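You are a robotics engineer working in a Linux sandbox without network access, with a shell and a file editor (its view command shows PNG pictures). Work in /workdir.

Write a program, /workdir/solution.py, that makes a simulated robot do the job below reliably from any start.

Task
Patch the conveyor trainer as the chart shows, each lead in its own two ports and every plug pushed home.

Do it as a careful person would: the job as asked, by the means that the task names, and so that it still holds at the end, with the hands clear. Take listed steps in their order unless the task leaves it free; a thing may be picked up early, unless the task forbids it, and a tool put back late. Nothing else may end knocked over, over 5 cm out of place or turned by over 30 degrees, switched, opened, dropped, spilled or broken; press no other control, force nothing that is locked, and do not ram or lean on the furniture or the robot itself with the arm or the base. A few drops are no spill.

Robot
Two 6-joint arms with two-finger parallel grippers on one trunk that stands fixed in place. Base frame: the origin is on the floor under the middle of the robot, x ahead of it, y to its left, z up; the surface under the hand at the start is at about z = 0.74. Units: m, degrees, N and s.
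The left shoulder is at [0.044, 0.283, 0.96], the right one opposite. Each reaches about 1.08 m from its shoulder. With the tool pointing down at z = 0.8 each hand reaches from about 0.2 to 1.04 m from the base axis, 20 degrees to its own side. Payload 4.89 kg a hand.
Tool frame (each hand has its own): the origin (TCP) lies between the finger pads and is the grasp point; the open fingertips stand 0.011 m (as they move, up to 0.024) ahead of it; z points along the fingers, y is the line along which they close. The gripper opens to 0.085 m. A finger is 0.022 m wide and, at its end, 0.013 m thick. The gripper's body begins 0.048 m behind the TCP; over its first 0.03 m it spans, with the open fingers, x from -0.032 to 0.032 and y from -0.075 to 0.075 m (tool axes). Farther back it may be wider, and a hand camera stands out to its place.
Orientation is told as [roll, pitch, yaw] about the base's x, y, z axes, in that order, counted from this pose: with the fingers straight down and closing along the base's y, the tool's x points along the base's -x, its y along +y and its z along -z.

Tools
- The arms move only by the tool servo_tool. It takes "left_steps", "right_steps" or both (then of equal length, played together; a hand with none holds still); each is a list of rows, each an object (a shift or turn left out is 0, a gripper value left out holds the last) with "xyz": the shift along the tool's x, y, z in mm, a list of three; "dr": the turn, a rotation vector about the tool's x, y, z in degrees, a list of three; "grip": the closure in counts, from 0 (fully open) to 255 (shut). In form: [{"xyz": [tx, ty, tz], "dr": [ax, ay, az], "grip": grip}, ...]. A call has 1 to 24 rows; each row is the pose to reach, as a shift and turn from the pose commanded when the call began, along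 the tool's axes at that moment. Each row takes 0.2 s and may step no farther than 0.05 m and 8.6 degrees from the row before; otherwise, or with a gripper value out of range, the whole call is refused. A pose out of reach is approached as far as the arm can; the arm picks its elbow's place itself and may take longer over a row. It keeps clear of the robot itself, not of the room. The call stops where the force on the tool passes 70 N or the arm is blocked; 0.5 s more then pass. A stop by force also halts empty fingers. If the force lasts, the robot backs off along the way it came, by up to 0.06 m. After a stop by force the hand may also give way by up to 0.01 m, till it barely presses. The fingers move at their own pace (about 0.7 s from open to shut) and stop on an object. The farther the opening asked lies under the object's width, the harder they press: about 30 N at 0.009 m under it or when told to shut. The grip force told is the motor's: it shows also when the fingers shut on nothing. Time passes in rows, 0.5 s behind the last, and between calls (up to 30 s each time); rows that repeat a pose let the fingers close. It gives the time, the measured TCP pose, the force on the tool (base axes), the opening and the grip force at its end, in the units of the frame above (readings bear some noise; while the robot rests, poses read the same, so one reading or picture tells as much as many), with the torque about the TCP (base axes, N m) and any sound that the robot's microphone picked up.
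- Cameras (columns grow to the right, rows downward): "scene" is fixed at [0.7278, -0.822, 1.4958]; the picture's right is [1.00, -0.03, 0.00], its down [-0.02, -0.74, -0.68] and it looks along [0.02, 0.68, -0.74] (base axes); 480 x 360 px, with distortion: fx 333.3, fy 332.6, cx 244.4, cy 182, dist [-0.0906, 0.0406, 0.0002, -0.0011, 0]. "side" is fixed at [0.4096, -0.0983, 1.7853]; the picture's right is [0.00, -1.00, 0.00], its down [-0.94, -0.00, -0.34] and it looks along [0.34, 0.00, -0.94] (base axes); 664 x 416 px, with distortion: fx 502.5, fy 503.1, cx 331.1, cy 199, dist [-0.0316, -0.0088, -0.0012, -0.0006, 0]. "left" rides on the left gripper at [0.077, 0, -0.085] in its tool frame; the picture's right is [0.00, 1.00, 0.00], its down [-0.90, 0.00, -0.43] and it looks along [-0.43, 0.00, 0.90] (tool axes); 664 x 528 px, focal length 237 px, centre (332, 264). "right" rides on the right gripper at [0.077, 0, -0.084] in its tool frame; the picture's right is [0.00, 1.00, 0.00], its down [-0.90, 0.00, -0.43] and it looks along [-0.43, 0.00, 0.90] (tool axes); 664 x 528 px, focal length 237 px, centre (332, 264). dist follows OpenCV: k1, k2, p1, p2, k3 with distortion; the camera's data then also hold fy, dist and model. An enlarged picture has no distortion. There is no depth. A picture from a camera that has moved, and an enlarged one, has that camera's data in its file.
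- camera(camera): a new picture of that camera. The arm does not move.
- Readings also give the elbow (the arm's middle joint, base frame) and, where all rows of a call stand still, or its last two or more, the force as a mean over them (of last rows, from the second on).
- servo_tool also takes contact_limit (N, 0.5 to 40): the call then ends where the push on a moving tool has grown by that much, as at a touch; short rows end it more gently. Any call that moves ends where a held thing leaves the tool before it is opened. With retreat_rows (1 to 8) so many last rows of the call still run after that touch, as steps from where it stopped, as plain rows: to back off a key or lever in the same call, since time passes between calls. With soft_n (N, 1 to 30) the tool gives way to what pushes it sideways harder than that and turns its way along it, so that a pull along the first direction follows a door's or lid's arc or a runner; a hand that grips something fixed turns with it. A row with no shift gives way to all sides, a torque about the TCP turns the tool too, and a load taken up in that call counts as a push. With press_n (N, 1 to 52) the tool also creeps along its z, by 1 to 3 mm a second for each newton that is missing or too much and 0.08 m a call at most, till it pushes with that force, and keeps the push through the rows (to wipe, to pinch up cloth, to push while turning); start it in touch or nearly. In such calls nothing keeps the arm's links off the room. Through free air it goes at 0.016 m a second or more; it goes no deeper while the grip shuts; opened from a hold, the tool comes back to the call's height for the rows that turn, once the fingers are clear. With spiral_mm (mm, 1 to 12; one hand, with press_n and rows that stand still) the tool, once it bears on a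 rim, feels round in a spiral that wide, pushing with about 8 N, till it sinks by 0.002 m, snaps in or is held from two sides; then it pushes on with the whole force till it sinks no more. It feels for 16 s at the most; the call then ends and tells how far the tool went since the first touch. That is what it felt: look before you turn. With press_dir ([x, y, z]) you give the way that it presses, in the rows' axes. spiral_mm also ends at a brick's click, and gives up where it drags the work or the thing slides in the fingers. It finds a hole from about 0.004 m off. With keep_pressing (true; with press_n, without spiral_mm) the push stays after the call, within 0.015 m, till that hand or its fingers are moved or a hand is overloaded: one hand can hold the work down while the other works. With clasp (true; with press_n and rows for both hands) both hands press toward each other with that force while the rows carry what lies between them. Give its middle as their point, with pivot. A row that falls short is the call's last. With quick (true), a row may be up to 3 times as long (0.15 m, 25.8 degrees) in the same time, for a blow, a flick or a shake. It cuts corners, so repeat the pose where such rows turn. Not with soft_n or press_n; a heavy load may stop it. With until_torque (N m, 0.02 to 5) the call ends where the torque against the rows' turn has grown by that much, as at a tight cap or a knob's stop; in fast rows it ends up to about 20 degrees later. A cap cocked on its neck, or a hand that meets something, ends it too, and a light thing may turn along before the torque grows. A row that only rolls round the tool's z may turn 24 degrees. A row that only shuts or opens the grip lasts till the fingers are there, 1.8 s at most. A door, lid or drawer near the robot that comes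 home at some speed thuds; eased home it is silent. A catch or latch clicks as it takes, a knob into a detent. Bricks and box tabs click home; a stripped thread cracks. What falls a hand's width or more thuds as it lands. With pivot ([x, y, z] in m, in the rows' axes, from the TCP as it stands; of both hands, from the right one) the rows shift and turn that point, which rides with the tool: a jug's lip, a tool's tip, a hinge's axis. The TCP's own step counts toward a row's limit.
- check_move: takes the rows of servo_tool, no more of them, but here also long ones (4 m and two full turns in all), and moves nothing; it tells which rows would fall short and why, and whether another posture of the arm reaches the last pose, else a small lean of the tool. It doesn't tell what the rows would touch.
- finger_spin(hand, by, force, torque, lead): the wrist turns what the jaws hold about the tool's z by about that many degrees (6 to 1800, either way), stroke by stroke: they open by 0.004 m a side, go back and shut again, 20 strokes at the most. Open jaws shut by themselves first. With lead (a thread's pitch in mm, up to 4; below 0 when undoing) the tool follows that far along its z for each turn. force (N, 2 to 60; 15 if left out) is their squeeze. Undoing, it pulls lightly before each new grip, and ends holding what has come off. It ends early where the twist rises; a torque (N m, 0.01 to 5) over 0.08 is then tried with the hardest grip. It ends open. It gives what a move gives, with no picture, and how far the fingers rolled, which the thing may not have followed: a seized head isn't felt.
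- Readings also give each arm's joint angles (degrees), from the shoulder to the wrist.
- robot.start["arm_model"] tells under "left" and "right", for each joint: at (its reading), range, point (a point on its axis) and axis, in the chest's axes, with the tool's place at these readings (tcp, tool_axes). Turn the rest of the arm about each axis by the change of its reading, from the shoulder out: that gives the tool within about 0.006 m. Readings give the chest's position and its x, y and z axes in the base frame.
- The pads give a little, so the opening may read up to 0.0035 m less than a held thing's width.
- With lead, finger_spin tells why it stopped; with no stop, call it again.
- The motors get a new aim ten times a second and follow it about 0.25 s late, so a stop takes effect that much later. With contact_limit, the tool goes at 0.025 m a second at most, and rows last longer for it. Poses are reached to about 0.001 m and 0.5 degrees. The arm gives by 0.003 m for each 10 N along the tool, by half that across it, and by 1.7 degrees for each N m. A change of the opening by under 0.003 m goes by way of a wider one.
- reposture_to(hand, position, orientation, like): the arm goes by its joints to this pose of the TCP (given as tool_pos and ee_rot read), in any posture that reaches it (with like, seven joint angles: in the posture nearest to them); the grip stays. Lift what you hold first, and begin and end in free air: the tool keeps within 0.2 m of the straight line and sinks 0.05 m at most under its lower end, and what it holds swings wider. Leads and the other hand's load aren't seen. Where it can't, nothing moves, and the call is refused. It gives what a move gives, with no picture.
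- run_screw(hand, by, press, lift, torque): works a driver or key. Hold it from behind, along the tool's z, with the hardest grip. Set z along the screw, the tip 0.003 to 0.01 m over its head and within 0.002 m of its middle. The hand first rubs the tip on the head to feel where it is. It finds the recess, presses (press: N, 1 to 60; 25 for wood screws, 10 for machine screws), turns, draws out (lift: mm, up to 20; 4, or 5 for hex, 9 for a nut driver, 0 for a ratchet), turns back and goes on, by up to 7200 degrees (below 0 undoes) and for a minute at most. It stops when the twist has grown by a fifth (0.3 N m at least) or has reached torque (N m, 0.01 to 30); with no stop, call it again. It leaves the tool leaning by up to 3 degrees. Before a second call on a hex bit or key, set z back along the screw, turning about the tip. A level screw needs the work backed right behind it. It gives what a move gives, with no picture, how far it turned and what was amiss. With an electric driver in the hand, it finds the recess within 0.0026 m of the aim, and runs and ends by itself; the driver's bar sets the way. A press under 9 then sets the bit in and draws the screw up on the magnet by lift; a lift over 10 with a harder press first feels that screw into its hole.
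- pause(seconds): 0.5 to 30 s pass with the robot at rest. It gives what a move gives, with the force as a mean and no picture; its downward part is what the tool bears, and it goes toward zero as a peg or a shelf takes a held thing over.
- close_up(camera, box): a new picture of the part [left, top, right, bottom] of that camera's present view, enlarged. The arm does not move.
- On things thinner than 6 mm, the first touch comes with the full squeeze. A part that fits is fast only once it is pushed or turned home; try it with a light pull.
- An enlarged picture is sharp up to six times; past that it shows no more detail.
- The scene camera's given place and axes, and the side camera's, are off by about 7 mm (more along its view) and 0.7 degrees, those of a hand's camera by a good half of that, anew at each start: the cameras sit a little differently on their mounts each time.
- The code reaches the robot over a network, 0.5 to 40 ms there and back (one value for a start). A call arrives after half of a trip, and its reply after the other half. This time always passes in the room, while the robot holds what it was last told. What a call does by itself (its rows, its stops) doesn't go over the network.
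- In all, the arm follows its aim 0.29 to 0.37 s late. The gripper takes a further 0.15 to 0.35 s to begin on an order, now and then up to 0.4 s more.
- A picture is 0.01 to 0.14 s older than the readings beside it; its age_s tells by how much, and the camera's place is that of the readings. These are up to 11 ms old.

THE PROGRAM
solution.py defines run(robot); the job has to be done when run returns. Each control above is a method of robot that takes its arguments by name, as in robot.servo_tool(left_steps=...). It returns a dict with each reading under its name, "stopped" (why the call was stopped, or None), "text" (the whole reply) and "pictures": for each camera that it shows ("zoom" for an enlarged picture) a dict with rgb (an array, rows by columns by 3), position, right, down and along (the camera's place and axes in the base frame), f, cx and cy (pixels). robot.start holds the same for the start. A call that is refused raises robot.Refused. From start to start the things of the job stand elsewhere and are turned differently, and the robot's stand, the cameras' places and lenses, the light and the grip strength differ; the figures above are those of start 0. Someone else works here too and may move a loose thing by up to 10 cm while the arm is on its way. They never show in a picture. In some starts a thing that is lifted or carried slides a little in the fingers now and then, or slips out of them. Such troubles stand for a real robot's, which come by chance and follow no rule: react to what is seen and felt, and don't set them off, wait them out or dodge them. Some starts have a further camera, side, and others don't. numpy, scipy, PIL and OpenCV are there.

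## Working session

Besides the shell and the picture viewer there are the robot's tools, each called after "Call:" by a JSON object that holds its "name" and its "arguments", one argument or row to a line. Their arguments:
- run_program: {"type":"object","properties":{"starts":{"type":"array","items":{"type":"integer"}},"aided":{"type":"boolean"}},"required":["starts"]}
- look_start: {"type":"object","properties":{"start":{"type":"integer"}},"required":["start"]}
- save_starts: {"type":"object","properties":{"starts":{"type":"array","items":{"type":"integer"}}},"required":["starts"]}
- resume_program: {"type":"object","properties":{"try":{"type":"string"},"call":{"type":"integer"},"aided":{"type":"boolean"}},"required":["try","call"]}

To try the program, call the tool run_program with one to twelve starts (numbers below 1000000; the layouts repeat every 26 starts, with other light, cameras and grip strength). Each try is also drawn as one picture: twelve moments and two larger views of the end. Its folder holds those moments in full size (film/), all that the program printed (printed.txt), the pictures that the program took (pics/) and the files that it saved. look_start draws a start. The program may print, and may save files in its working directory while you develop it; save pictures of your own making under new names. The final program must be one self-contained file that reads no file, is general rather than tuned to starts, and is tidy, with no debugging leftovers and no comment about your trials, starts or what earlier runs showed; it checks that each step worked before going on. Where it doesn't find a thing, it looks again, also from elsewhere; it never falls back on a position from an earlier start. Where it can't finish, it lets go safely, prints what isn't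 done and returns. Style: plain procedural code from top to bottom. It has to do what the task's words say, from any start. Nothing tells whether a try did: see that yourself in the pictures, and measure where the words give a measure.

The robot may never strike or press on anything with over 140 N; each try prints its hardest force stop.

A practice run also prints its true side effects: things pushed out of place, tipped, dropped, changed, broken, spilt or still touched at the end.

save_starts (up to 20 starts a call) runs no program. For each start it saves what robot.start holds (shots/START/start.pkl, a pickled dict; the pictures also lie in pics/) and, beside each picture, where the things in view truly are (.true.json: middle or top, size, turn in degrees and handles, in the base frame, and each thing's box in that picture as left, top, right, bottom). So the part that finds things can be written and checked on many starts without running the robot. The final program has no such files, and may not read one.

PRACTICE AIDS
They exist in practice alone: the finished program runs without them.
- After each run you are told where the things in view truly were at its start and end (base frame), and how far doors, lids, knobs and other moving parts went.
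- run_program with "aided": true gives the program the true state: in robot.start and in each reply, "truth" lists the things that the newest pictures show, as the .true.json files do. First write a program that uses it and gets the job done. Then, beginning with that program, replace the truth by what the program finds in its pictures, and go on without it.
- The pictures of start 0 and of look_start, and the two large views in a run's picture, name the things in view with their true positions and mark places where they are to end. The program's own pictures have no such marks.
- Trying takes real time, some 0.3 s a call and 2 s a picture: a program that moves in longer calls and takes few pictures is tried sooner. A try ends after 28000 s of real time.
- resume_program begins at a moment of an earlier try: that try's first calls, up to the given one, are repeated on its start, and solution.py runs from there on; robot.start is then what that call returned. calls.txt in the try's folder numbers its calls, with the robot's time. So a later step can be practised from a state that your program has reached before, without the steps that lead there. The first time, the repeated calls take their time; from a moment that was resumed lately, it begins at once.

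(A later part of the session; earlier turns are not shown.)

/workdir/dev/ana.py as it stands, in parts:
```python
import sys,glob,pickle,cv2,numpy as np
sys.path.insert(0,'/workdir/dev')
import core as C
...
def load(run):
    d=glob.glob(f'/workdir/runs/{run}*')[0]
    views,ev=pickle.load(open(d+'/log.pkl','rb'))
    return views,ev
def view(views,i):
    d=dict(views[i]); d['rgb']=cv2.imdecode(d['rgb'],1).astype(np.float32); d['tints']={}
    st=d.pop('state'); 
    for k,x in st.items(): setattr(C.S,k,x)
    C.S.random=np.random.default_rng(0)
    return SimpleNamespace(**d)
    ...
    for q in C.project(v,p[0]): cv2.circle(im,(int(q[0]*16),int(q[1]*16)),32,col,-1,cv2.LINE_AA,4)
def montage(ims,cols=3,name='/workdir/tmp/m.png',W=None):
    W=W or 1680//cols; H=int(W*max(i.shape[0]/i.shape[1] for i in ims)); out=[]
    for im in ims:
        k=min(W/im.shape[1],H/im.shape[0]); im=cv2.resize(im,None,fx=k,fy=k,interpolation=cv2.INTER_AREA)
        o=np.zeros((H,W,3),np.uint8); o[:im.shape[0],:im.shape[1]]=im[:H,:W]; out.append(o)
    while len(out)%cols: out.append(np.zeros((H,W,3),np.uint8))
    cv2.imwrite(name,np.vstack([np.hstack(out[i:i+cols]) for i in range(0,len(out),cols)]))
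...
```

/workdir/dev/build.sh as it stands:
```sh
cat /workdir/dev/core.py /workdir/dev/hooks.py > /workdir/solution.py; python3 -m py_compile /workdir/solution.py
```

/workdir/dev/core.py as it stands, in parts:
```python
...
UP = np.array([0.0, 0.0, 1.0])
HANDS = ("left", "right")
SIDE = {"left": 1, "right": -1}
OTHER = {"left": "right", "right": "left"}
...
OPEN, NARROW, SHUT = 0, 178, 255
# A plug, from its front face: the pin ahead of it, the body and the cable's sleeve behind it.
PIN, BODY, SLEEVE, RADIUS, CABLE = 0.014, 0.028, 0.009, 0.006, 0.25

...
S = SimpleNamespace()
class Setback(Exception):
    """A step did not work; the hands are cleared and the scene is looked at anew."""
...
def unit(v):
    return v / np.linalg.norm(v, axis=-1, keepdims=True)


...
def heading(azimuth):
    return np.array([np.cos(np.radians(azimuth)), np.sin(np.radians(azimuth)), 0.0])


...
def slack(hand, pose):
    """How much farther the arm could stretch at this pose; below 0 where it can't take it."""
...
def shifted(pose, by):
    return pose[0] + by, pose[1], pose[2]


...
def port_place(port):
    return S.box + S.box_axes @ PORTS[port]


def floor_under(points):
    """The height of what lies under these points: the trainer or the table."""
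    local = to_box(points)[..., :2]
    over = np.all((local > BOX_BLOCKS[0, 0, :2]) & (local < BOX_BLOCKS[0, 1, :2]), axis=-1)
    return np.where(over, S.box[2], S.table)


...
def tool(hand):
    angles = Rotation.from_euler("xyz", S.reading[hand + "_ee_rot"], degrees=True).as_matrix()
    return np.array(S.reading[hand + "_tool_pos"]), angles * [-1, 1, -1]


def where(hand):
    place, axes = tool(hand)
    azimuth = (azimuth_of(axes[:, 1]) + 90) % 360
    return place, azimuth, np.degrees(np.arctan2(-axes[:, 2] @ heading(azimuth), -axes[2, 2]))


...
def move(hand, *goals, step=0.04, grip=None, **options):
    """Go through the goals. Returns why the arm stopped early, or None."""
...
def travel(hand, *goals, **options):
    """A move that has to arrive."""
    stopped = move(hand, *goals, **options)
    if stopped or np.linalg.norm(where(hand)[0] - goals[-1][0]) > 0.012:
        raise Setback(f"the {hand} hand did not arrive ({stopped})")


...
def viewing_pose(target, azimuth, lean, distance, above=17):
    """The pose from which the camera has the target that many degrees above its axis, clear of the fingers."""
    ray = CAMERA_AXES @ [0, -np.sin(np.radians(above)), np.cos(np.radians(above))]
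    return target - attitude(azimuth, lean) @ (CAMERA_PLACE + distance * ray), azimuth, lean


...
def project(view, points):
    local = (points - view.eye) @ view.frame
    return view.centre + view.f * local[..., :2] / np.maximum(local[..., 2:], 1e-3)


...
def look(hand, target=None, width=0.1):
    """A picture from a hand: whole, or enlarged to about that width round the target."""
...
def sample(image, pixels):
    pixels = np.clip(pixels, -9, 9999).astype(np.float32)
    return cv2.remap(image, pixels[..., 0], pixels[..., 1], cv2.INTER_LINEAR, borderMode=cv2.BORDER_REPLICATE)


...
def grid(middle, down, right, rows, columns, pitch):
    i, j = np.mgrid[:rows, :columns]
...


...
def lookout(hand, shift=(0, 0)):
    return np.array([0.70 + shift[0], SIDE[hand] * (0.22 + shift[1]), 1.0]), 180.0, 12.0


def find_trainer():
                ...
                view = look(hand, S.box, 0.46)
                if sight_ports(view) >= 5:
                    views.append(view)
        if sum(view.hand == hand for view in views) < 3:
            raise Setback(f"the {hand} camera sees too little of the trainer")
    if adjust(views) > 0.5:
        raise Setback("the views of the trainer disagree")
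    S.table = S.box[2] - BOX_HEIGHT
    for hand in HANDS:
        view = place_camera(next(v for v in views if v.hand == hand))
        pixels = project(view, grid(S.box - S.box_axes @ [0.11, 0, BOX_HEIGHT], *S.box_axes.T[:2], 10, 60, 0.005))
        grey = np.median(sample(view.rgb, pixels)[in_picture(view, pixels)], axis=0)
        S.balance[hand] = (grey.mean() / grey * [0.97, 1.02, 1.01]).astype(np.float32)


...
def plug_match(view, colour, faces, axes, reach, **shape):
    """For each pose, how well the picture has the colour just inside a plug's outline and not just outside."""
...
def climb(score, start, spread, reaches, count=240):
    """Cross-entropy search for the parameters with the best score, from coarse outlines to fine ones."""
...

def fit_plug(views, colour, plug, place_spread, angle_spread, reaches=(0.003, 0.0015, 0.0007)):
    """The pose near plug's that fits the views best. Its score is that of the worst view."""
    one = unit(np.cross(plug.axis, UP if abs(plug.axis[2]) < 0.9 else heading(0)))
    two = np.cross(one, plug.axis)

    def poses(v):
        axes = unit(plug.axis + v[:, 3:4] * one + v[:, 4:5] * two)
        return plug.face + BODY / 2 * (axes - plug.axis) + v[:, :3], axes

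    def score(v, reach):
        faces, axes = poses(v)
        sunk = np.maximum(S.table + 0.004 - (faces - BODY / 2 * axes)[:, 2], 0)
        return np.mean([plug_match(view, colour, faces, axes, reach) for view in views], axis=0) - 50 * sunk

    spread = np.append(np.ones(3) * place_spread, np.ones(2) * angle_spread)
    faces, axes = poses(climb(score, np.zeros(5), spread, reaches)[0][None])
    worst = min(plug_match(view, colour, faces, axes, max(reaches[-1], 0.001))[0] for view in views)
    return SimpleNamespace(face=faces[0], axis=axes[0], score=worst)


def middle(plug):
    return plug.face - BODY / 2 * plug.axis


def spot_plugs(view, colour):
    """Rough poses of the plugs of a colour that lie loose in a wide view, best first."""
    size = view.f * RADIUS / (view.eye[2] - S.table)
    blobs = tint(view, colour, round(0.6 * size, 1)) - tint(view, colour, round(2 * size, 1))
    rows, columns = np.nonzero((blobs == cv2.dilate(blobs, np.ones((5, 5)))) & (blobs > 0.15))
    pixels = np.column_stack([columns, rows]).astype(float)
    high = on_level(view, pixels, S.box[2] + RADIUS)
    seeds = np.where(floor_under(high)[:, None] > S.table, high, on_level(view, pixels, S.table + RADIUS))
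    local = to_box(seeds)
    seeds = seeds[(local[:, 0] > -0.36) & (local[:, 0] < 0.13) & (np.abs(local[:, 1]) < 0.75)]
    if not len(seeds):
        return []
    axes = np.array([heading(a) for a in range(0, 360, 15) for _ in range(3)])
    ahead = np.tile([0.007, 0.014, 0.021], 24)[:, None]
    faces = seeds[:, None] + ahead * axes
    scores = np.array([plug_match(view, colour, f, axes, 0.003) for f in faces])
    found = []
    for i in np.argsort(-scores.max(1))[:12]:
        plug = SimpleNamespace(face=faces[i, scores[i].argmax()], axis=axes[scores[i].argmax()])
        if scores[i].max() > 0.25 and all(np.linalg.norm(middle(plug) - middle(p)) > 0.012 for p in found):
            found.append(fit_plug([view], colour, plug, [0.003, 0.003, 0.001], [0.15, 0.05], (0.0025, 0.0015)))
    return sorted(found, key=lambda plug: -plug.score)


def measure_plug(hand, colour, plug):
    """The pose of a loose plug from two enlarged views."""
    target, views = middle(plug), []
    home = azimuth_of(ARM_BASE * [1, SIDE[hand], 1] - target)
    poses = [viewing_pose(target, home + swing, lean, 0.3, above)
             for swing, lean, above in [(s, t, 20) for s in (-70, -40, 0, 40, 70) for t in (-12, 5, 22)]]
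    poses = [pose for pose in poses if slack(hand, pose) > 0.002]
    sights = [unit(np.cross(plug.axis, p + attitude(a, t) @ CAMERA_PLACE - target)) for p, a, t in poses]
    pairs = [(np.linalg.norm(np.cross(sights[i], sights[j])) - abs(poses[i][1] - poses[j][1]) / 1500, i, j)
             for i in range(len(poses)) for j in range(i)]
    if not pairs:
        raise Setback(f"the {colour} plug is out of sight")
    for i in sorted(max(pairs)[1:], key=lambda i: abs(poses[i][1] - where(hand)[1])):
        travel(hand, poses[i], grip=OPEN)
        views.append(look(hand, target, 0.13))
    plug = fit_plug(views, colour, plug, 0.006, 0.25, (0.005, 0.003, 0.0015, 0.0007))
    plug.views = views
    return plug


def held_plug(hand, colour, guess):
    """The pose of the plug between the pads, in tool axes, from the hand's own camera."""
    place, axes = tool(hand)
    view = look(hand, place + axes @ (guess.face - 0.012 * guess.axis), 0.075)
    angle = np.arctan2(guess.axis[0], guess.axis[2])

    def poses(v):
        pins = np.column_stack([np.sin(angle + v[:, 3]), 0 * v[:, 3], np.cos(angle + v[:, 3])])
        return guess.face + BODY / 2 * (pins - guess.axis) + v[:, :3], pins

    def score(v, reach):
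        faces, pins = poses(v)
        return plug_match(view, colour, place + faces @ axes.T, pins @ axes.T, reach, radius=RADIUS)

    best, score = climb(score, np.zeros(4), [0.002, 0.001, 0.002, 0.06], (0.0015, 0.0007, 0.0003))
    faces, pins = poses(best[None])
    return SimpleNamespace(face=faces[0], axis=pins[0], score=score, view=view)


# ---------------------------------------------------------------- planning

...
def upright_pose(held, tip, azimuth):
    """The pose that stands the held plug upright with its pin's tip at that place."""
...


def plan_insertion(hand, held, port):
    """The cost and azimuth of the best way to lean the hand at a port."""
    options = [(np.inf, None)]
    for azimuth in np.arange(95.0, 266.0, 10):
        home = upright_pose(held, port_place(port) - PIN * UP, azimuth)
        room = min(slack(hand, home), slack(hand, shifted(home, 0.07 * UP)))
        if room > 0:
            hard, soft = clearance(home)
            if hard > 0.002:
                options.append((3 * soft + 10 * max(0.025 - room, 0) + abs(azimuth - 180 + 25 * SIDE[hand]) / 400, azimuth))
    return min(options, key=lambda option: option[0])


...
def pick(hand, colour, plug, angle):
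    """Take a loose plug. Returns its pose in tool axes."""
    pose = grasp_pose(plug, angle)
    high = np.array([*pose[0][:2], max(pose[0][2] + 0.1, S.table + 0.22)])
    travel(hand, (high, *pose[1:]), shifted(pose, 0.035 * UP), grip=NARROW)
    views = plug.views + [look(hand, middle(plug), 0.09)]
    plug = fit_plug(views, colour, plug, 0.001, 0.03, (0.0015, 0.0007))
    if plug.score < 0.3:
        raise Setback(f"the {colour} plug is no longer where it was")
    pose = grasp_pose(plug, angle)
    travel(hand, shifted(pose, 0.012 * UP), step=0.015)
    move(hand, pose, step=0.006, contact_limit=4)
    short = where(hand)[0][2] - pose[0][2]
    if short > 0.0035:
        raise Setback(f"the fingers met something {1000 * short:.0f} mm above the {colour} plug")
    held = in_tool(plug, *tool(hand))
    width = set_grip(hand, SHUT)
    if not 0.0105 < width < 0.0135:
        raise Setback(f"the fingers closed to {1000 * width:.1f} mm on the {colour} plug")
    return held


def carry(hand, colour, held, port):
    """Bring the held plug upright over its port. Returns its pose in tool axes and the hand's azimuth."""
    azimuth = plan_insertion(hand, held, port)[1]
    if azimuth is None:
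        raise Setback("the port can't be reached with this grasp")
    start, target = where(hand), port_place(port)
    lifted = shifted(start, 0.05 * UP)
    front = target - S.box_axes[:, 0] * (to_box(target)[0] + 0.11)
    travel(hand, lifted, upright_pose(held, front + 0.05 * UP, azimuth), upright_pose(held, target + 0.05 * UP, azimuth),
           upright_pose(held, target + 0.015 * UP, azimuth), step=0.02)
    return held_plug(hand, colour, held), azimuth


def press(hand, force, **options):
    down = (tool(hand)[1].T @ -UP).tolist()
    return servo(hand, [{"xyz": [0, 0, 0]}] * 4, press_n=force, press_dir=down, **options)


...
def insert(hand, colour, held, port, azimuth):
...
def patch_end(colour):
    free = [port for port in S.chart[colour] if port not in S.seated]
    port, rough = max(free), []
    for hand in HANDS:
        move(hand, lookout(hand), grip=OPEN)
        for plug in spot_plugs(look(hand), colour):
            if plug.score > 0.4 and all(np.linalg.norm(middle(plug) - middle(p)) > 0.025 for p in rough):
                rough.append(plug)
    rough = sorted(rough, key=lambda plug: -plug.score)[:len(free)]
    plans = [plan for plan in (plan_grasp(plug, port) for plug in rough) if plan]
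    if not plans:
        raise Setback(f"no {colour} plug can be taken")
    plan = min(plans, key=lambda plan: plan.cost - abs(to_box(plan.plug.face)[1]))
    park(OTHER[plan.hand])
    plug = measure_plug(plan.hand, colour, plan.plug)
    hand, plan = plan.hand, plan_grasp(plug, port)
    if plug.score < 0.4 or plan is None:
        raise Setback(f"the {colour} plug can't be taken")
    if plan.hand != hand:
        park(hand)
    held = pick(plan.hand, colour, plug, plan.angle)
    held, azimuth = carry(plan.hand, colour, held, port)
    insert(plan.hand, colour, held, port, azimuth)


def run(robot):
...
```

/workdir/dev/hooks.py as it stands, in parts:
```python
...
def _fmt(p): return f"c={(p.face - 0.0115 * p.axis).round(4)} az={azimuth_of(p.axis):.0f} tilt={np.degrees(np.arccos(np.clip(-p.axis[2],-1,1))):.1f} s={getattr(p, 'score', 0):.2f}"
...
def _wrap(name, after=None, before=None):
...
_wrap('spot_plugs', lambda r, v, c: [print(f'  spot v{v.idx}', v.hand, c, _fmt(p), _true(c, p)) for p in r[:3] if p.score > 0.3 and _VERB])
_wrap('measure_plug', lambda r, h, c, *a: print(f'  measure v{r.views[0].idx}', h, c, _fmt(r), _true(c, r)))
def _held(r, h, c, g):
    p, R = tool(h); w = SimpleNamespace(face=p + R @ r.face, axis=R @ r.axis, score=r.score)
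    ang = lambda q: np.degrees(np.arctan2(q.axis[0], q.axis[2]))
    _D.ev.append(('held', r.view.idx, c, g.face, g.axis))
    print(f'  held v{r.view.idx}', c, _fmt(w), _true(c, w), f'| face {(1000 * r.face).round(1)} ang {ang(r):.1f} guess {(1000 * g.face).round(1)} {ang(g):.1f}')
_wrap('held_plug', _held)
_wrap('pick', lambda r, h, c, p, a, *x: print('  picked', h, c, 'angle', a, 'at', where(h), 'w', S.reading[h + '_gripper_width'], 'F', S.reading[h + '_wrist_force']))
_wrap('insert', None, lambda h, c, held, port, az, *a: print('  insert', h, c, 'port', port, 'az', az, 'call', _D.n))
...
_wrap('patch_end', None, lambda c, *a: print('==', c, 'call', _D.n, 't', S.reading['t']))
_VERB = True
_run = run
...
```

```bash
cd /workdir && cat > tmp/a.py <<'EOF'
import sys; sys.path.insert(0,'/workdir/dev')
from ana import *
views,ev=load('011')
ims=[]
for i,col,az in [(11,'white',70),(13,'white',70),(19,'green',93),(29,'red',276),(30,'red',276),(42,'yellow',89)]:
    v=view(views,i)
    t=min([t for t in v.truth if t['name']==col+' plug'],key=lambda t:np.linalg.norm(C.project(v,np.array(t['centre']))-v.size/2))
    c=np.array(t['centre']); a=C.heading(az); s=np.cross(C.UP,a)
    g=C.grid(c,s,a,200,800,0.0001)
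    im=C.sample(v.rgb,C.project(v,g)).clip(0,255).astype(np.uint8)[...,::-1].copy()
    im=cv2.resize(im,None,fx=2,fy=2)
    for k in range(0,81):
        cv2.line(im,(k*20,0),(k*20,30 if k%5==0 else 12),(255,0,255),1)
        if k%5==0: cv2.putText(im,str(k-40),(k*20+2,45),0,0.5,(255,0,255),1)
    for k in range(21): cv2.line(im,(0,k*20),(30 if k%5==0 else 12,k*20),(255,0,255),1)
    d=C.unit(c-v.eye); print(i,'sight along',round(d@a,2),'side',round(d@s,2))
    ims.append(im[:400])
cv2.imwrite('tmp/m.png',np.vstack(ims[:5]))
EOF
python3 tmp/a.py
```

```text
11 sight along 0.09 side -0.46
13 sight along 0.2 side 0.01
19 sight along 0.19 side 0.03
29 sight along -0.0 side -0.12
30 sight along 0.24 side -0.02
42 sight along 0.19 side 0.0
```

View /workdir/tmp/m.png

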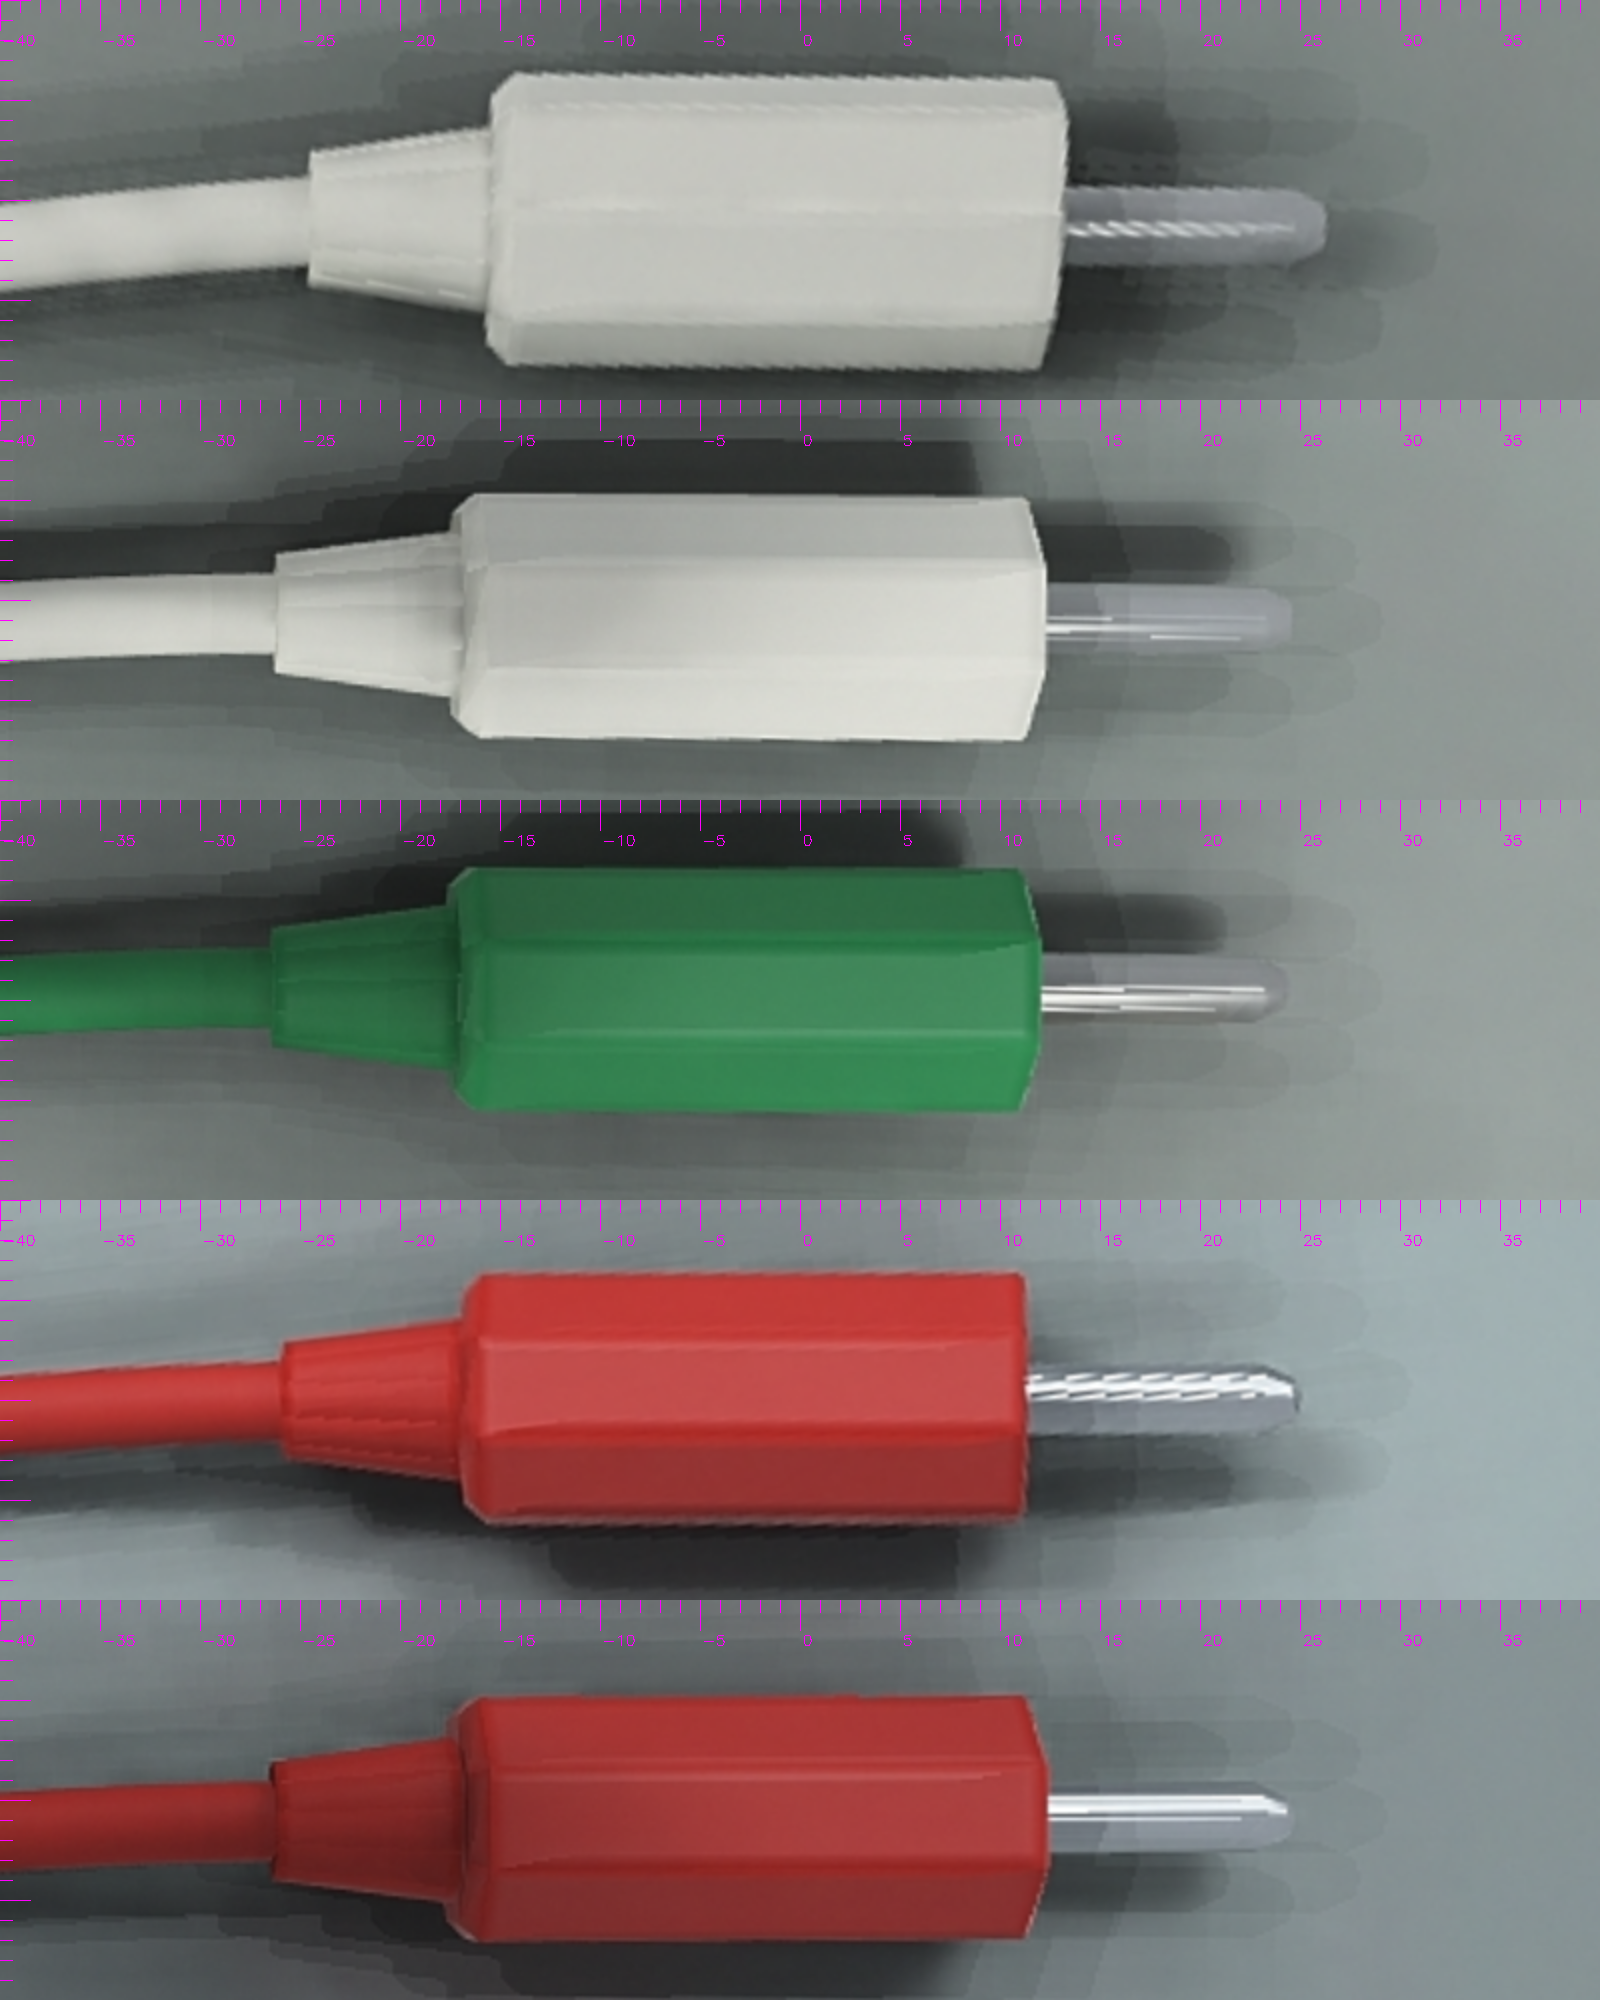

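```bash
cd /workdir && python3 - <<'EOF'
s=open('dev/core.py').read()
a=s.index('def fit_plug('); b=s.index('def middle(plug)')
s=s[:a]+'''def fit_view(view, colour, plug, place_spread, angle_spread, reaches):
    """The pose near plug's that fits one view best."""
    sight = unit(middle(plug) - view.eye)
    side = unit(np.cross(plug.axis, sight))
    shifts, leans = np.array([side, np.cross(sight, side), sight]), np.array([side, np.cross(side, plug.axis)])
    spread = np.array([place_spread] * 3 + [angle_spread] * 2)

    def poses(v):
        axes = unit(plug.axis + v[:, 3:] @ leans)
        return middle(plug) + v[:, :3] @ shifts + BODY / 2 * axes, axes

    def score(v, reach):
        return plug_match(view, colour, *poses(v), reach) - 0.005 * np.sum((v / spread) ** 2, axis=1)

    faces, axes = poses(climb(score, np.zeros(5), spread, reaches)[0][None])
    return SimpleNamespace(face=faces[0], axis=axes[0], view=view,
                           score=plug_match(view, colour, faces, axes, max(reaches[-1], 0.001))[0])


def underside(plug):
    """The lowest of the points on which a plug can rest."""
    ends = plug.face + np.outer([PIN, 0, -BODY], plug.axis)
    ends[:, 2] -= np.array([0.001, RADIUS, RADIUS]) * np.hypot(*plug.axis[:2])
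    return ends[ends[:, 2].argmin()]


def triangulate(fits, errors):
    """The pose that agrees best with the fits of several views, each aimed with that error."""
    weights, planes = [], np.zeros((3, 3))
    for fit, error in zip(fits, errors):
        ray = middle(fit) - fit.view.eye
        along = np.outer(unit(ray), unit(ray))
        weights.append((np.eye(3) - along) / error ** 2 + along / (0.04 ** 2 * ray @ ray))
        side = unit(np.cross(fit.axis, ray))
        planes += np.outer(side, side) / 0.01 ** 2 + (np.eye(3) - np.outer(fit.axis, fit.axis)) / 0.2 ** 2
    axis = np.linalg.eigh(planes)[1][:, 0]
    plug = SimpleNamespace(axis=axis * np.sign(axis @ fits[-1].axis), fits=fits)
    weight, pull = sum(weights), sum(w @ middle(fit) for w, fit in zip(weights, fits))
    plug.face = np.linalg.solve(weight, pull) + BODY / 2 * plug.axis
    misses = [np.linalg.norm(np.cross(middle(plug) - fit.view.eye, unit(middle(fit) - fit.view.eye))) for fit in fits]
    gap = underside(plug)[2] - floor_under(underside(plug))
    if gap < 0.003:
        rest = np.outer(UP, UP) / 0.0004 ** 2
        plug.face = np.linalg.solve(weight + rest, pull + rest @ (middle(plug) - gap * UP)) + BODY / 2 * plug.axis
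    plug.score = min(fit.score for fit in fits) * (max(misses) < 0.004)
    return plug


'''+s[b:]
s=s.replace('found.append(fit_plug([view], colour, plug, [0.003, 0.003, 0.001], [0.15, 0.05], (0.0025, 0.0015)))','found.append(fit_view(view, colour, plug, 0.003, 0.12, (0.0025, 0.0015)))')
s=s.replace('''    target, views = middle(plug), []
''','''    target, fits = middle(plug), []
''')
s=s.replace('''        views.append(look(hand, target, 0.13))
    plug = fit_plug(views, colour, plug, 0.006, 0.25, (0.005, 0.003, 0.0015, 0.0007))
    plug.views = views
    return plug
''','''        fits.append(fit_view(look(hand, target, 0.13), colour, plug, 0.007, 0.25, (0.005, 0.003, 0.0015, 0.0007)))
    return triangulate(fits, [0.001, 0.001])
''')
a=s.index('def held_plug('); b=s.index('# ---------------------------------------------------------------- planning')
s=s[:a]+'''def held_plug(hand, colour, guess):
    """The pose of the plug between the pads, in tool axes."""
    place, axes = tool(hand)
    target, other = place + axes @ (guess.face - 0.008 * guess.axis), OTHER[hand]
    own = look(hand, target, 0.085)
    sideways = where(hand)[1] + 90 * SIDE[hand]
    poses = [viewing_pose(target, sideways - SIDE[hand] * swing, 52, 0.28, 0) for swing in (20, 35, 50)]
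    travel(other, next(pose for pose in poses if slack(other, pose) > 0.002), grip=OPEN)
    side = look(other, target, 0.1)
    return SimpleNamespace(face=guess.face, axis=guess.axis, score=1, view=own, side=side)


'''+s[b:]
s=s.replace('''    views = plug.views + [look(hand, middle(plug), 0.09)]
    plug = fit_plug(views, colour, plug, 0.001, 0.03, (0.0015, 0.0007))
''','''    near = fit_view(look(hand, middle(plug), 0.09), colour, plug, 0.003, 0.08, (0.003, 0.0015, 0.0007))
    plug = triangulate(plug.fits + [near], [0.001, 0.001, 0.0002])
''')
s=s.replace('''abs(azimuth - 180 + 25 * SIDE[hand]) / 400, azimuth))''','''abs(azimuth - 180 + (60 if port >= 5 else 10) * SIDE[hand]) / 400, azimuth))''')
a=s.index('def carry('); b=s.index('def press(')
s=s[:a]+'''def carry(hand, colour, held, port, loose):
    """Bring the held plug upright over its port. Returns its pose in tool axes and the hand's azimuth."""
    azimuth = plan_insertion(hand, held, port)[1]
    if azimuth is None:
        raise Setback("the port can't be reached with this grasp")
    start, target = where(hand), port_place(port)
    route = [shifted(start, 0.04 * UP)]
    if loose:
        landing = target + 0.165 * heading(np.clip(azimuth + 80 * SIDE[hand], 155, 205))
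        hang = np.array([*(landing + 0.07 * heading(azimuth))[:2], S.table + 0.26])
        risen = start[0] - 0.1 * heading(start[1])
        for tip, turned in (([hang[0], risen[1], hang[2]], start[1]), (hang, azimuth), (hang - 0.06 * UP, azimuth)):
            place, _, lean = upright_pose(held, np.array(tip), turned)
            route.append((place, turned, lean - 20))
        route.append(upright_pose(held, target + 0.09 * UP, azimuth))
    else:
        route.append(upright_pose(held, target - 0.06 * S.box_axes[:, 0] + 0.035 * UP, azimuth))
        route.append(upright_pose(held, target + 0.035 * UP, azimuth))
    for pose in route:
        travel(hand, pose, step=0.02)
        spy()
    travel(hand, upright_pose(held, target + 0.012 * UP, azimuth), step=0.02)
    return held_plug(hand, colour, held), azimuth


def spy():
    pass


'''+s[b:]
s=s.replace('carry(plan.hand, colour, held, port)','carry(plan.hand, colour, held, port, len(free) == 2)')
s=s.replace('''    for hand in HANDS:
        move(hand, lookout(hand), grip=OPEN)
        for plug in spot_plugs(look(hand), colour):
            if plug.score > 0.4 and all''','''    for hand in HANDS:
        move(hand, lookout(hand), grip=OPEN)
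        for plug in spot_plugs(look(hand), colour):
            if plug.score > 0.4 and floor_under(middle(plug)) == S.table and all''')
s=s.replace('''    insert(plan.hand, colour, held, port, azimuth)
''','''    insert(plan.hand, colour, held, port, azimuth)
    move(OTHER[plan.hand], lookout(OTHER[plan.hand]))
''')
s=s.replace('PIN, BODY, SLEEVE, RADIUS, CABLE = 0.014,','PIN, BODY, SLEEVE, RADIUS, CABLE = 0.0135,')
open('dev/core.py','w').write(s)
h=open('dev/hooks.py').read()
h=h.replace("r.views[0].idx","r.fits[0].view.idx")
h=h.replace("_D.ev.append(('held', r.view.idx, c, g.face, g.axis))","_D.ev.append(('held', r.view.idx, c, g.face, g.axis, r.side.idx, h))")
h=h.replace("_VERB = True","_VERB = False\ndef spy():\n    S.robot.close_up(camera='side', box=[150, 20, 520, 300])\n")
h=h.replace("_wrap('held_plug', _held)","_wrap('held_plug', _held)\n_wrap('triangulate', lambda r, f, e: print('    tri', _fmt(r), [round(float(x.score), 2) for x in f]))")
open('dev/hooks.py','w').write(h)
EOF
sh dev/build.sh
```

```text
(no output)
```

Call:
{"name": "run_program", "arguments": {
  "starts": [0,2],
  "aided": true
}}

```text
start 0: the program ran to its end; ended at 347 s after 227 calls; force stops 0; side effects: none; picture: runs/012_start0/film.png
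truly, at the start (base frame, m): yellow lead middle [0.688, 0.159, 0.743]; yellow plug middle [0.69, 0.307, 0.746], turned 180.0 degrees; yellow plug middle [0.686, 0.01, 0.746], turned 180.0 degrees; blue lead middle [0.705, -0.358, 0.743]; blue plug middle [0.708, -0.21, 0.746], turned 179.0 degrees; blue plug middle [0.702, -0.507, 0.746], turned 179.0 degrees; green lead middle [0.724, 0.075, 0.743]; green plug middle [0.717, 0.223, 0.746], turned -176.0 degrees; green plug middle [0.732, -0.074, 0.746], turned -176.0 degrees; red lead middle [0.744, -0.29, 0.743]; red plug middle [0.729, -0.143, 0.746], turned -174.0 degrees; red plug middle [0.758, -0.438, 0.746], turned -174.0 degrees; white lead middle [0.821, 0.151, 0.743]; white plug middle [0.872, 0.291, 0.746], turned 161.0 degrees; white plug middle [0.772, 0.011, 0.746], turned 161.0 degrees
truly, at the end (base frame, m): yellow lead middle [0.869, -0.098, 0.803]; yellow plug middle [0.921, -0.036, 0.788], turned -66.0 degrees; yellow plug middle [0.77, -0.067, 0.75], turned -163.0 degrees; blue lead middle [0.705, -0.358, 0.743]; blue plug middle [0.708, -0.21, 0.746], turned 179.0 degrees; blue plug middle [0.702, -0.507, 0.746], turned 179.0 degrees; green lead middle [0.869, -0.163, 0.804]; green plug middle [0.921, -0.1, 0.788], turned -67.0 degrees; green plug middle [0.768, -0.138, 0.75], turned -162.0 degrees; red lead middle [0.926, -0.136, 0.806]; red plug middle [0.843, -0.042, 0.782], turned -103.0 degrees; red plug middle [0.921, -0.228, 0.788], turned -124.0 degrees; white lead middle [0.889, -0.235, 0.804]; white plug middle [0.921, -0.164, 0.788], turned -45.0 degrees; white plug middle [0.777, -0.246, 0.754], turned -168.0 degrees
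. ] true tilt 1 | face [ 4.1 -0.  33.7] ang 40.3 guess [ 4.1 -0.  33.7] 40.3
  insert right red port 9 az 235.0 call 132
   [135 t=197.6] ['the right tool went since the first touch: [-0.0008, -0.0008, -0.0065]', 'heard: snap', 'stopped in row 4 (right hand): it sank and bears again, or is held from two sides; the commanded pose is now t']
  depth 11.7
== red call 138 t 204.8
    tri c=[ 0.7655 -0.1779  0.7556] az=211 tilt=64.9 s=0.88 [0.89, 0.88]
  measure v36 right red c=[ 0.7655 -0.1779  0.7556] az=211 tilt=64.9 s=0.88  | err [-1.5 -0.9  3.6] true tilt 64
    tri c=[ 0.7665 -0.176   0.7565] az=211 tilt=64.9 s=0.88 [0.89, 0.88, 0.88]
  picked right red angle 50 at (array([ 0.7744, -0.1706,  0.7788]), np.float64(210.90420338149062), np.float64(-15.10067853552643)) w 0.0125 F [-0.2, 0.1, -0.2]
  held v39 red c=[ 0.8608 -0.0996  0.8119] az=135 tilt=0.5 s=1.00  | err [-4.2 -0.6  1.9] true tilt 1 | face [12.3 -0.  31.2] ang 50.1 guess [12.3 -0.  31.2] 50.1
  insert right red port 2 az 185.0 call 162
   [165 t=255.9] ['the right tool went since the first touch: [0.0, 0.001, -0.0024]']
  depth 1.2
setback: the red plug did not go in
== yellow call 169 t 262.8
    tri c=[0.6907 0.3082 0.7463] az=89 tilt=90.8 s=0.89 [0.89, 0.89]
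  measure v43 left yellow c=[0.6907 0.3082 0.7463] az=89 tilt=90.8 s=0.89  | err [0.7 1.2 0.3] true tilt 90
    tri c=[0.6906 0.3067 0.7462] az=89 tilt=90.8 s=0.88 [0.89, 0.89, 0.88]
  picked left yellow angle 40 at (array([0.6918, 0.2879, 0.7632]), np.float64(89.40820733158034), np.float64(-50.40096439965451)) w 0.0123 F [0.4, -0.3, 0.6]
  held v46 yellow c=[ 0.9227 -0.0384  0.8126] az=152 tilt=0.1 s=1.00  | err [-0.3 -1.4 -0.4] true tilt 1 | face [ 6.5 -0.  34.1] ang 40.4 guess [ 6.5 -0.  34.1] 40.4
  insert left yellow port 6 az 115.0 call 197
   [200 t=306.3] ['the left tool went since the first touch: [-0.0003, 0.0009, -0.0068]', 'heard: snap', 'stopped in row 4 (left hand): it sank and bears again, or is held from two sides; the commanded pose is now th']
  depth 13.5
== yellow call 203 t 312.9
setback: no yellow plug can be taken
== blue call 211 t 323.3
    tri c=[ 0.7046 -0.5078  0.7465] az=268 tilt=91.4 s=0.89 [0.9, 0.89]
  measure v52 right blue c=[ 0.7046 -0.5078  0.7465] az=268 tilt=91.4 s=0.89  | err [ 2.6 -0.8  0.5] true tilt 90
    tri c=[ 0.7027 -0.5052  0.7463] az=269 tilt=91.2 s=0.00 [0.9, 0.89, 0.88]
setback: the blue plug is no longer where it was
seated {8: 'white', 7: 'green', 9: 'red', 6: 'yellow'} real 337 cpu 24

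start 2: the program ran to its end; ended at 297 s after 209 calls; force stops 0; side effects: none; picture: runs/012_start2/film.png
truly, at the start (base frame, m): yellow lead middle [0.615, 0.041, 0.743]; yellow plug middle [0.623, 0.189, 0.746], turned 177.0 degrees; yellow plug middle [0.607, -0.108, 0.746], turned 177.0 degrees; blue lead middle [0.688, -0.374, 0.743]; blue plug middle [0.677, -0.227, 0.746], turned -178.0 degrees; blue plug middle [0.709, -0.521, 0.746], turned -171.0 degrees; green lead middle [0.66, 0.034, 0.743]; green plug middle [0.66, 0.183, 0.746], turned -179.0 degrees; green plug middle [0.66, -0.114, 0.746], turned -179.0 degrees; red lead middle [0.649, -0.195, 0.743]; red plug middle [0.642, -0.047, 0.746], turned -177.0 degrees; red plug middle [0.659, -0.343, 0.746], turned -176.0 degrees; white lead middle [0.711, 0.148, 0.743]; white plug middle [0.723, 0.296, 0.746], turned 176.0 degrees; white plug middle [0.699, 0.0, 0.746], turned 176.0 degrees
truly, at the end (base frame, m): yellow lead middle [0.825, -0.103, 0.807]; yellow plug middle [0.871, -0.036, 0.788], turned -66.0 degrees; yellow plug middle [0.723, -0.088, 0.752], turned -160.0 degrees; blue lead middle [0.878, 0.084, 0.788]; blue plug middle [0.781, 0.083, 0.746], turned -69.0 degrees; blue plug middle [0.871, 0.028, 0.788], turned -124.0 degrees; green lead middle [0.828, -0.169, 0.807]; green plug middle [0.871, -0.1, 0.788], turned -65.0 degrees; green plug middle [0.72, -0.164, 0.752], turned -150.0 degrees; red lead middle [0.649, -0.195, 0.743]; red plug middle [0.642, -0.047, 0.746], turned -179.0 degrees; red plug middle [0.659, -0.343, 0.746], turned -176.0 degrees; white lead middle [0.816, -0.22, 0.801]; white plug middle [0.871, -0.164, 0.788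], turned -65.0 degrees; white plug middle [0.717, -0.182, 0.749], turned -163.0 degrees
all 96 t 135.1
setback: no green plug can be taken
== red call 104 t 145.0
    tri c=[ 0.6592 -0.3435  0.7456] az=274 tilt=90.8 s=0.89 [0.89, 0.89]
  measure v29 right red c=[ 0.6592 -0.3435  0.7456] az=274 tilt=90.8 s=0.89  | err [ 0.2 -0.5 -0.4] true tilt 90
    tri c=[ 0.6582 -0.3435  0.7456] az=274 tilt=90.8 s=0.88 [0.89, 0.89, 0.88]
   [119 t=166.5] ['stopped in row 3 (left hand): the force on the tool changed by as much as was asked; the commanded pose now li']
setback: the fingers met something 4 mm above the red plug
== yellow call 123 t 171.5
    tri c=[0.6228 0.1889 0.7456] az=87 tilt=91.0 s=0.88 [0.88, 0.89]
  measure v34 left yellow c=[0.6228 0.1889 0.7456] az=87 tilt=91.0 s=0.88  | err [-0.2 -0.1 -0.4] true tilt 90
    tri c=[0.6229 0.1892 0.7456] az=87 tilt=90.8 s=0.88 [0.88, 0.89, 0.88]
  picked left yellow angle 40 at (array([0.6235, 0.1692, 0.764 ]), np.float64(86.64501085079928), np.float64(-50.800239263273106)) w 0.0119 F [-0.6, -1.6, 4.4]
  held v37 yellow c=[ 0.8721 -0.036   0.8142] az=177 tilt=0.3 s=1.00  | err [1.1 1.  0.2] true tilt 0 | face [ 5.7 -0.  35.3] ang 40.1 guess [ 5.7 -0.  35.3] 40.1
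  insert left yellow port 6 az 115.0 call 151
   [154 t=217.1] ['the left tool went since the first touch: [-0.0001, 0.001, -0.0069]', 'heard: snap', 'stopped in row 4 (left hand): it sank and bears again, or is held from two sides; the commanded pose is now th']
  depth 12.9
== yellow call 157 t 222.8
setback: no yellow plug can be taken
== blue call 165 t 232.2
    tri c=[ 0.7095 -0.5211  0.7456] az=279 tilt=90.8 s=0.89 [0.89, 0.89]
  measure v43 right blue c=[ 0.7095 -0.5211  0.7456] az=279 tilt=90.8 s=0.89  | err [ 0.5 -0.1 -0.4] true tilt 90
    tri c=[ 0.7079 -0.5211  0.7456] az=279 tilt=90.7 s=0.89 [0.89, 0.89, 0.89]
  picked right blue angle 40 at (array([ 0.705 , -0.5012,  0.7649]), np.float64(278.87727338896104), np.float64(-50.60006004653415)) w 0.0118 F [-0.8, 1.1, 3.1]
  held v46 blue c=[0.8698 0.0288 0.8139] az=96 tilt=0.2 s=1.00  | err [-0.2  0.8 -0.1] true tilt 2 | face [ 6.9 -0.  35.7] ang 40.2 guess [ 6.9 -0.  35.7] 40.2
  insert right blue port 5 az 235.0 call 193
   [196 t=278.2] ['the right tool went since the first touch: [-0.0009, -0.0006, -0.0066]', 'heard: snap', 'stopped in row 4 (right hand): it sank and bears again, or is held from two sides; the commanded pose is now t']
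  depth 14.7
== blue call 199 t 284.2
setback: no blue plug can be taken
seated {8: 'white', 7: 'green', 6: 'yellow', 5: 'blue'} real 280 cpu 23
```

```bash
cd /workdir; cut -c1-200 runs/012_start0/printed.txt | head -32;  cut -c1-200 runs/012_start2/printed.txt | head -28; ls runs/012_start0/pics | grep png | tr '\n' ' '
```

```text
adjust 0.049 [10, 8, 10, 10, 10, 10, 10, 9] [ 0.8914 -0.0995  0.7765] 359.92 {'left': array([-0.2,  2.5,  2.9, -0.9,  1.5, -5.3]), 'right': array([ -1.7,   1.2,  -9.9, -13.3,   4.3,  -3.1])}
== white call 20 t 29.9
    tri c=[0.8722 0.2919 0.7464] az=70 tilt=91.2 s=1.00 [1.0, 1.0]
  measure v11 left white c=[0.8722 0.2919 0.7464] az=70 tilt=91.2 s=1.00  | err [0.2 0.9 0.4] true tilt 90
    tri c=[0.8716 0.2906 0.7464] az=70 tilt=91.3 s=1.00 [1.0, 1.0, 1.0]
  picked left white angle 40 at (array([0.8662, 0.2721, 0.7633]), np.float64(70.10923590290861), np.float64(-51.40147775175854)) w 0.0124 F [-0.4, -0.2, 1.2]
  held v14 white c=[ 0.9224 -0.1646  0.814 ] az=252 tilt=0.1 s=1.00  | err [-0.6  1.4  0. ] true tilt 4 | face [ 6.6 -0.  34.2] ang 40.2 guess [ 6.6 -0.  34.2] 40.2
  insert left white port 8 az 135.0 call 48
   [51 t=81.8] ['the left tool went since the first touch: [-0.0023, 0.0013, -0.0074]', 'heard: snap', 'stopped in row 4 (left hand): it sank and bears again, or is held from two sides; the commanded 
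  depth 13.5
== white call 54 t 87.6
setback: no white plug can be taken
== green call 62 t 97.4
    tri c=[0.7159 0.2231 0.7465] az=92 tilt=91.2 s=0.88 [0.88, 0.89]
  measure v20 left green c=[0.7159 0.2231 0.7465] az=92 tilt=91.2 s=0.88  | err [-0.1  0.1  0.5] true tilt 90
    tri c=[0.7176 0.2217 0.7463] az=92 tilt=91.2 s=0.88 [0.88, 0.89, 0.89]
  picked left green angle 40 at (array([0.7185, 0.2037, 0.7633]), np.float64(91.4424719234938), np.float64(-50.80293097935332)) w 0.0118 F [-0.3, -0.1, -0.6]
  held v23 green c=[ 0.9236 -0.1001  0.814 ] az=320 tilt=0.2 s=1.00  | err [0.6 0.9 3. ] true tilt 4 | face [ 5.6 -0.  33.6] ang 40.4 guess [ 5.6 -0.  33.6] 40.4
  insert left green port 7 az 115.0 call 90
   [93 t=139.1] ['the left tool went since the first touch: [-0.0004, 0.0009, -0.0138]', 'heard: snap', 'stopped in row 4 (left hand): it sank and bears again, or is held from two sides; the commanded
  depth 11.6
== green call 96 t 144.7
setback: no green plug can be taken
== red call 104 t 154.1
    tri c=[ 0.7599 -0.4385  0.7464] az=275 tilt=90.9 s=0.89 [0.89, 0.89]
  measure v29 right red c=[ 0.7599 -0.4385  0.7464] az=275 tilt=90.9 s=0.89  | err [ 1.9 -0.5  0.4] true tilt 90
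    tri c=[ 0.7579 -0.4374  0.7463] az=275 tilt=90.9 s=0.88 [0.89, 0.89, 0.88]
  picked right red angle 40 at (array([ 0.7556, -0.4204,  0.7647]), np.float64(275.4454530324102), np.float64(-50.60024018616474)) w 0.012 F [0.3, 0.8, -0.2]
  held v32 red c=[ 0.9215 -0.2286  0.812 ] az=65 tilt=0.4 s=1.00  | err [-1.5 -0.6  2. ] true tilt 1 | face [ 4.1 -0.  33.7] ang 40.3 guess [ 4.1 -0.  33.7] 40.3
  insert right red port 9 az 235.0 call 132
   [135 t=197.6] ['the right tool went since the first touch: [-0.0008, -0.0008, -0.0065]', 'heard: snap', 'stopped in row 4 (right hand): it sank and bears again, or is held from two sides; the comma
  depth 11.7
adjust 0.044 [10, 9, 10, 10, 10, 10, 10, 9] [ 0.8399 -0.1002  0.7757] 0.04 {'left': array([ 0.3, -3.6, -2.1, -0.2, -2.6,  7.6]), 'right': array([ 1.4, -2.9, -3.4, -3. , -4.1,  7.3])}
== white call 20 t 30.4
    tri c=[0.7234 0.2969 0.7457] az=85 tilt=91.1 s=1.00 [1.0, 1.0]
  measure v11 left white c=[0.7234 0.2969 0.7457] az=85 tilt=91.1 s=1.00  | err [ 0.4  0.9 -0.3] true tilt 90
    tri c=[0.7228 0.2966 0.7456] az=85 tilt=91.0 s=1.00 [1.0, 1.0, 1.0]
  picked left white angle 40 at (array([0.7219, 0.2777, 0.7639]), np.float64(85.5), np.float64(-50.9)) w 0.0122 F [-0.4, 0.3, 2.8]
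  held v14 white c=[ 0.871  -0.1645  0.8134] az=358 tilt=0.3 s=1.00  | err [-0.  -0.5  0.4] true tilt 4 | face [ 5.3 -0.  34.6] ang 40.2 guess [ 5.3 -0.  34.6] 40.2
  insert left white port 8 az 115.0 call 48
   [51 t=74.0] ['the left tool went since the first touch: [-0.0004, 0.0006, -0.0133]', 'heard: snap', 'stopped in row 4 (left hand): it sank and bears again, or is held from two sides; the commanded 
  depth 12.5
== white call 54 t 79.6
setback: no white plug can be taken
== green call 62 t 89.7
    tri c=[0.6614 0.1829 0.7456] az=90 tilt=91.1 s=0.89 [0.89, 0.89]
  measure v20 left green c=[0.6614 0.1829 0.7456] az=90 tilt=91.1 s=0.89  | err [ 1.4 -0.1 -0.4] true tilt 90
    tri c=[0.6598 0.1831 0.7456] az=90 tilt=90.9 s=0.88 [0.89, 0.89, 0.88]
  picked left green angle 40 at (array([0.6583, 0.164 , 0.7647]), np.float64(89.9445705576914), np.float64(-51.00023833123352)) w 0.0116 F [-1.1, -0.5, 1.9]
  held v23 green c=[ 0.8708 -0.099   0.8124] az=357 tilt=0.2 s=1.00  | err [ 0.8 -1.  -0.6] true tilt 1 | face [ 4.7  0.  35.3] ang 39.9 guess [ 4.7  0.  35.3] 39.9
  insert left green port 7 az 115.0 call 90
   [93 t=129.4] ['the left tool went since the first touch: [-0.0001, 0.0004, -0.0063]', 'heard: snap', 'stopped in row 4 (left hand): it sank and bears again, or is held from two sides; the commanded
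  depth 13.9
== green call 96 t 135.1
setback: no green plug can be taken
== red call 104 t 145.0
    tri c=[ 0.6592 -0.3435  0.7456] az=274 tilt=90.8 s=0.89 [0.89, 0.89]
  measure v29 right red c=[ 0.6592 -0.3435  0.7456] az=274 tilt=90.8 s=0.89  | err [ 0.2 -0.5 -0.4] true tilt 90
    tri c=[ 0.6582 -0.3435  0.7456] az=274 tilt=90.8 s=0.88 [0.89, 0.89, 0.88]
   [119 t=166.5] ['stopped in row 3 (left hand): the force on the tool changed by as much as was asked; the commanded pose now li']
000_left.png 000_right.png 000_scene.png 000_side.png 003_left.png 006_zoom.png 008_zoom.png 011_zoom.png 013_zoom.png 017_zoom.png 020_zoom.png 022_zoom.png 025_zoom.png 027_left.png 030_right.png 034_zoom.png 036_zoom.png 039_zoom.png 044_zoom.png 047_zoom.png 049_zoom.png 052_zoom.png 054_zoom.png 057_zoom.png 059_zoom.png 069_left.png 071_right.png 079_left.png 081_right.png 085_zoom.png 087_zoom.png 090_zoom.png 095_zoom.png 098_zoom.png 100_zoom.png 102_zoom.png 105_zoom.png 107_zoom.png 109_zoom.png 119_left.png 121_right.png 128_left.png 130_right.png 133_zoom.png 136_zoom.png 138_zoom.png 144_zoom.png 146_zoom.png 148_zoom.png 150_zoom.png 153_zoom.png 155_zoom.png 157_zoom.png 166_left.png 169_right.png 172_zoom.png 174_zoom.png 177_zoom.png 182_zoom.png 184_zoom.png 186_zoom.png 188_zoom.png 191_zoom.png 201_left.png 203_right.png 207_zoom.png 209_zoom.png 211_zoom.png 216_zoom.png 219_zoom.png 221_zoom.png 223_zoom.png 225_zoom.png 227_zoom.png 229_zoom.png 238_left.png 240_right.png 247_left.png 249_right.png 252_zoom.png 254_zoom.png 256_zoom.png 
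```

```bash
cd /workdir && python3 dev/m.py 012_start0 c4 44-69 144-157 182-188
```

```text
19 ['044_zoom.png', '047_zoom.png', '049_zoom.png', '052_zoom.png', '054_zoom.png', '057_zoom.png', '059_zoom.png', '069_left.png', '144_zoom.png', '146_zoom.png', '148_zoom.png', '150_zoom.png', '153_zoom.png', '155_zoom.png', '157_zoom.png', '182_zoom.png', '184_zoom.png', '186_zoom.png', '188_zoom.png']
```

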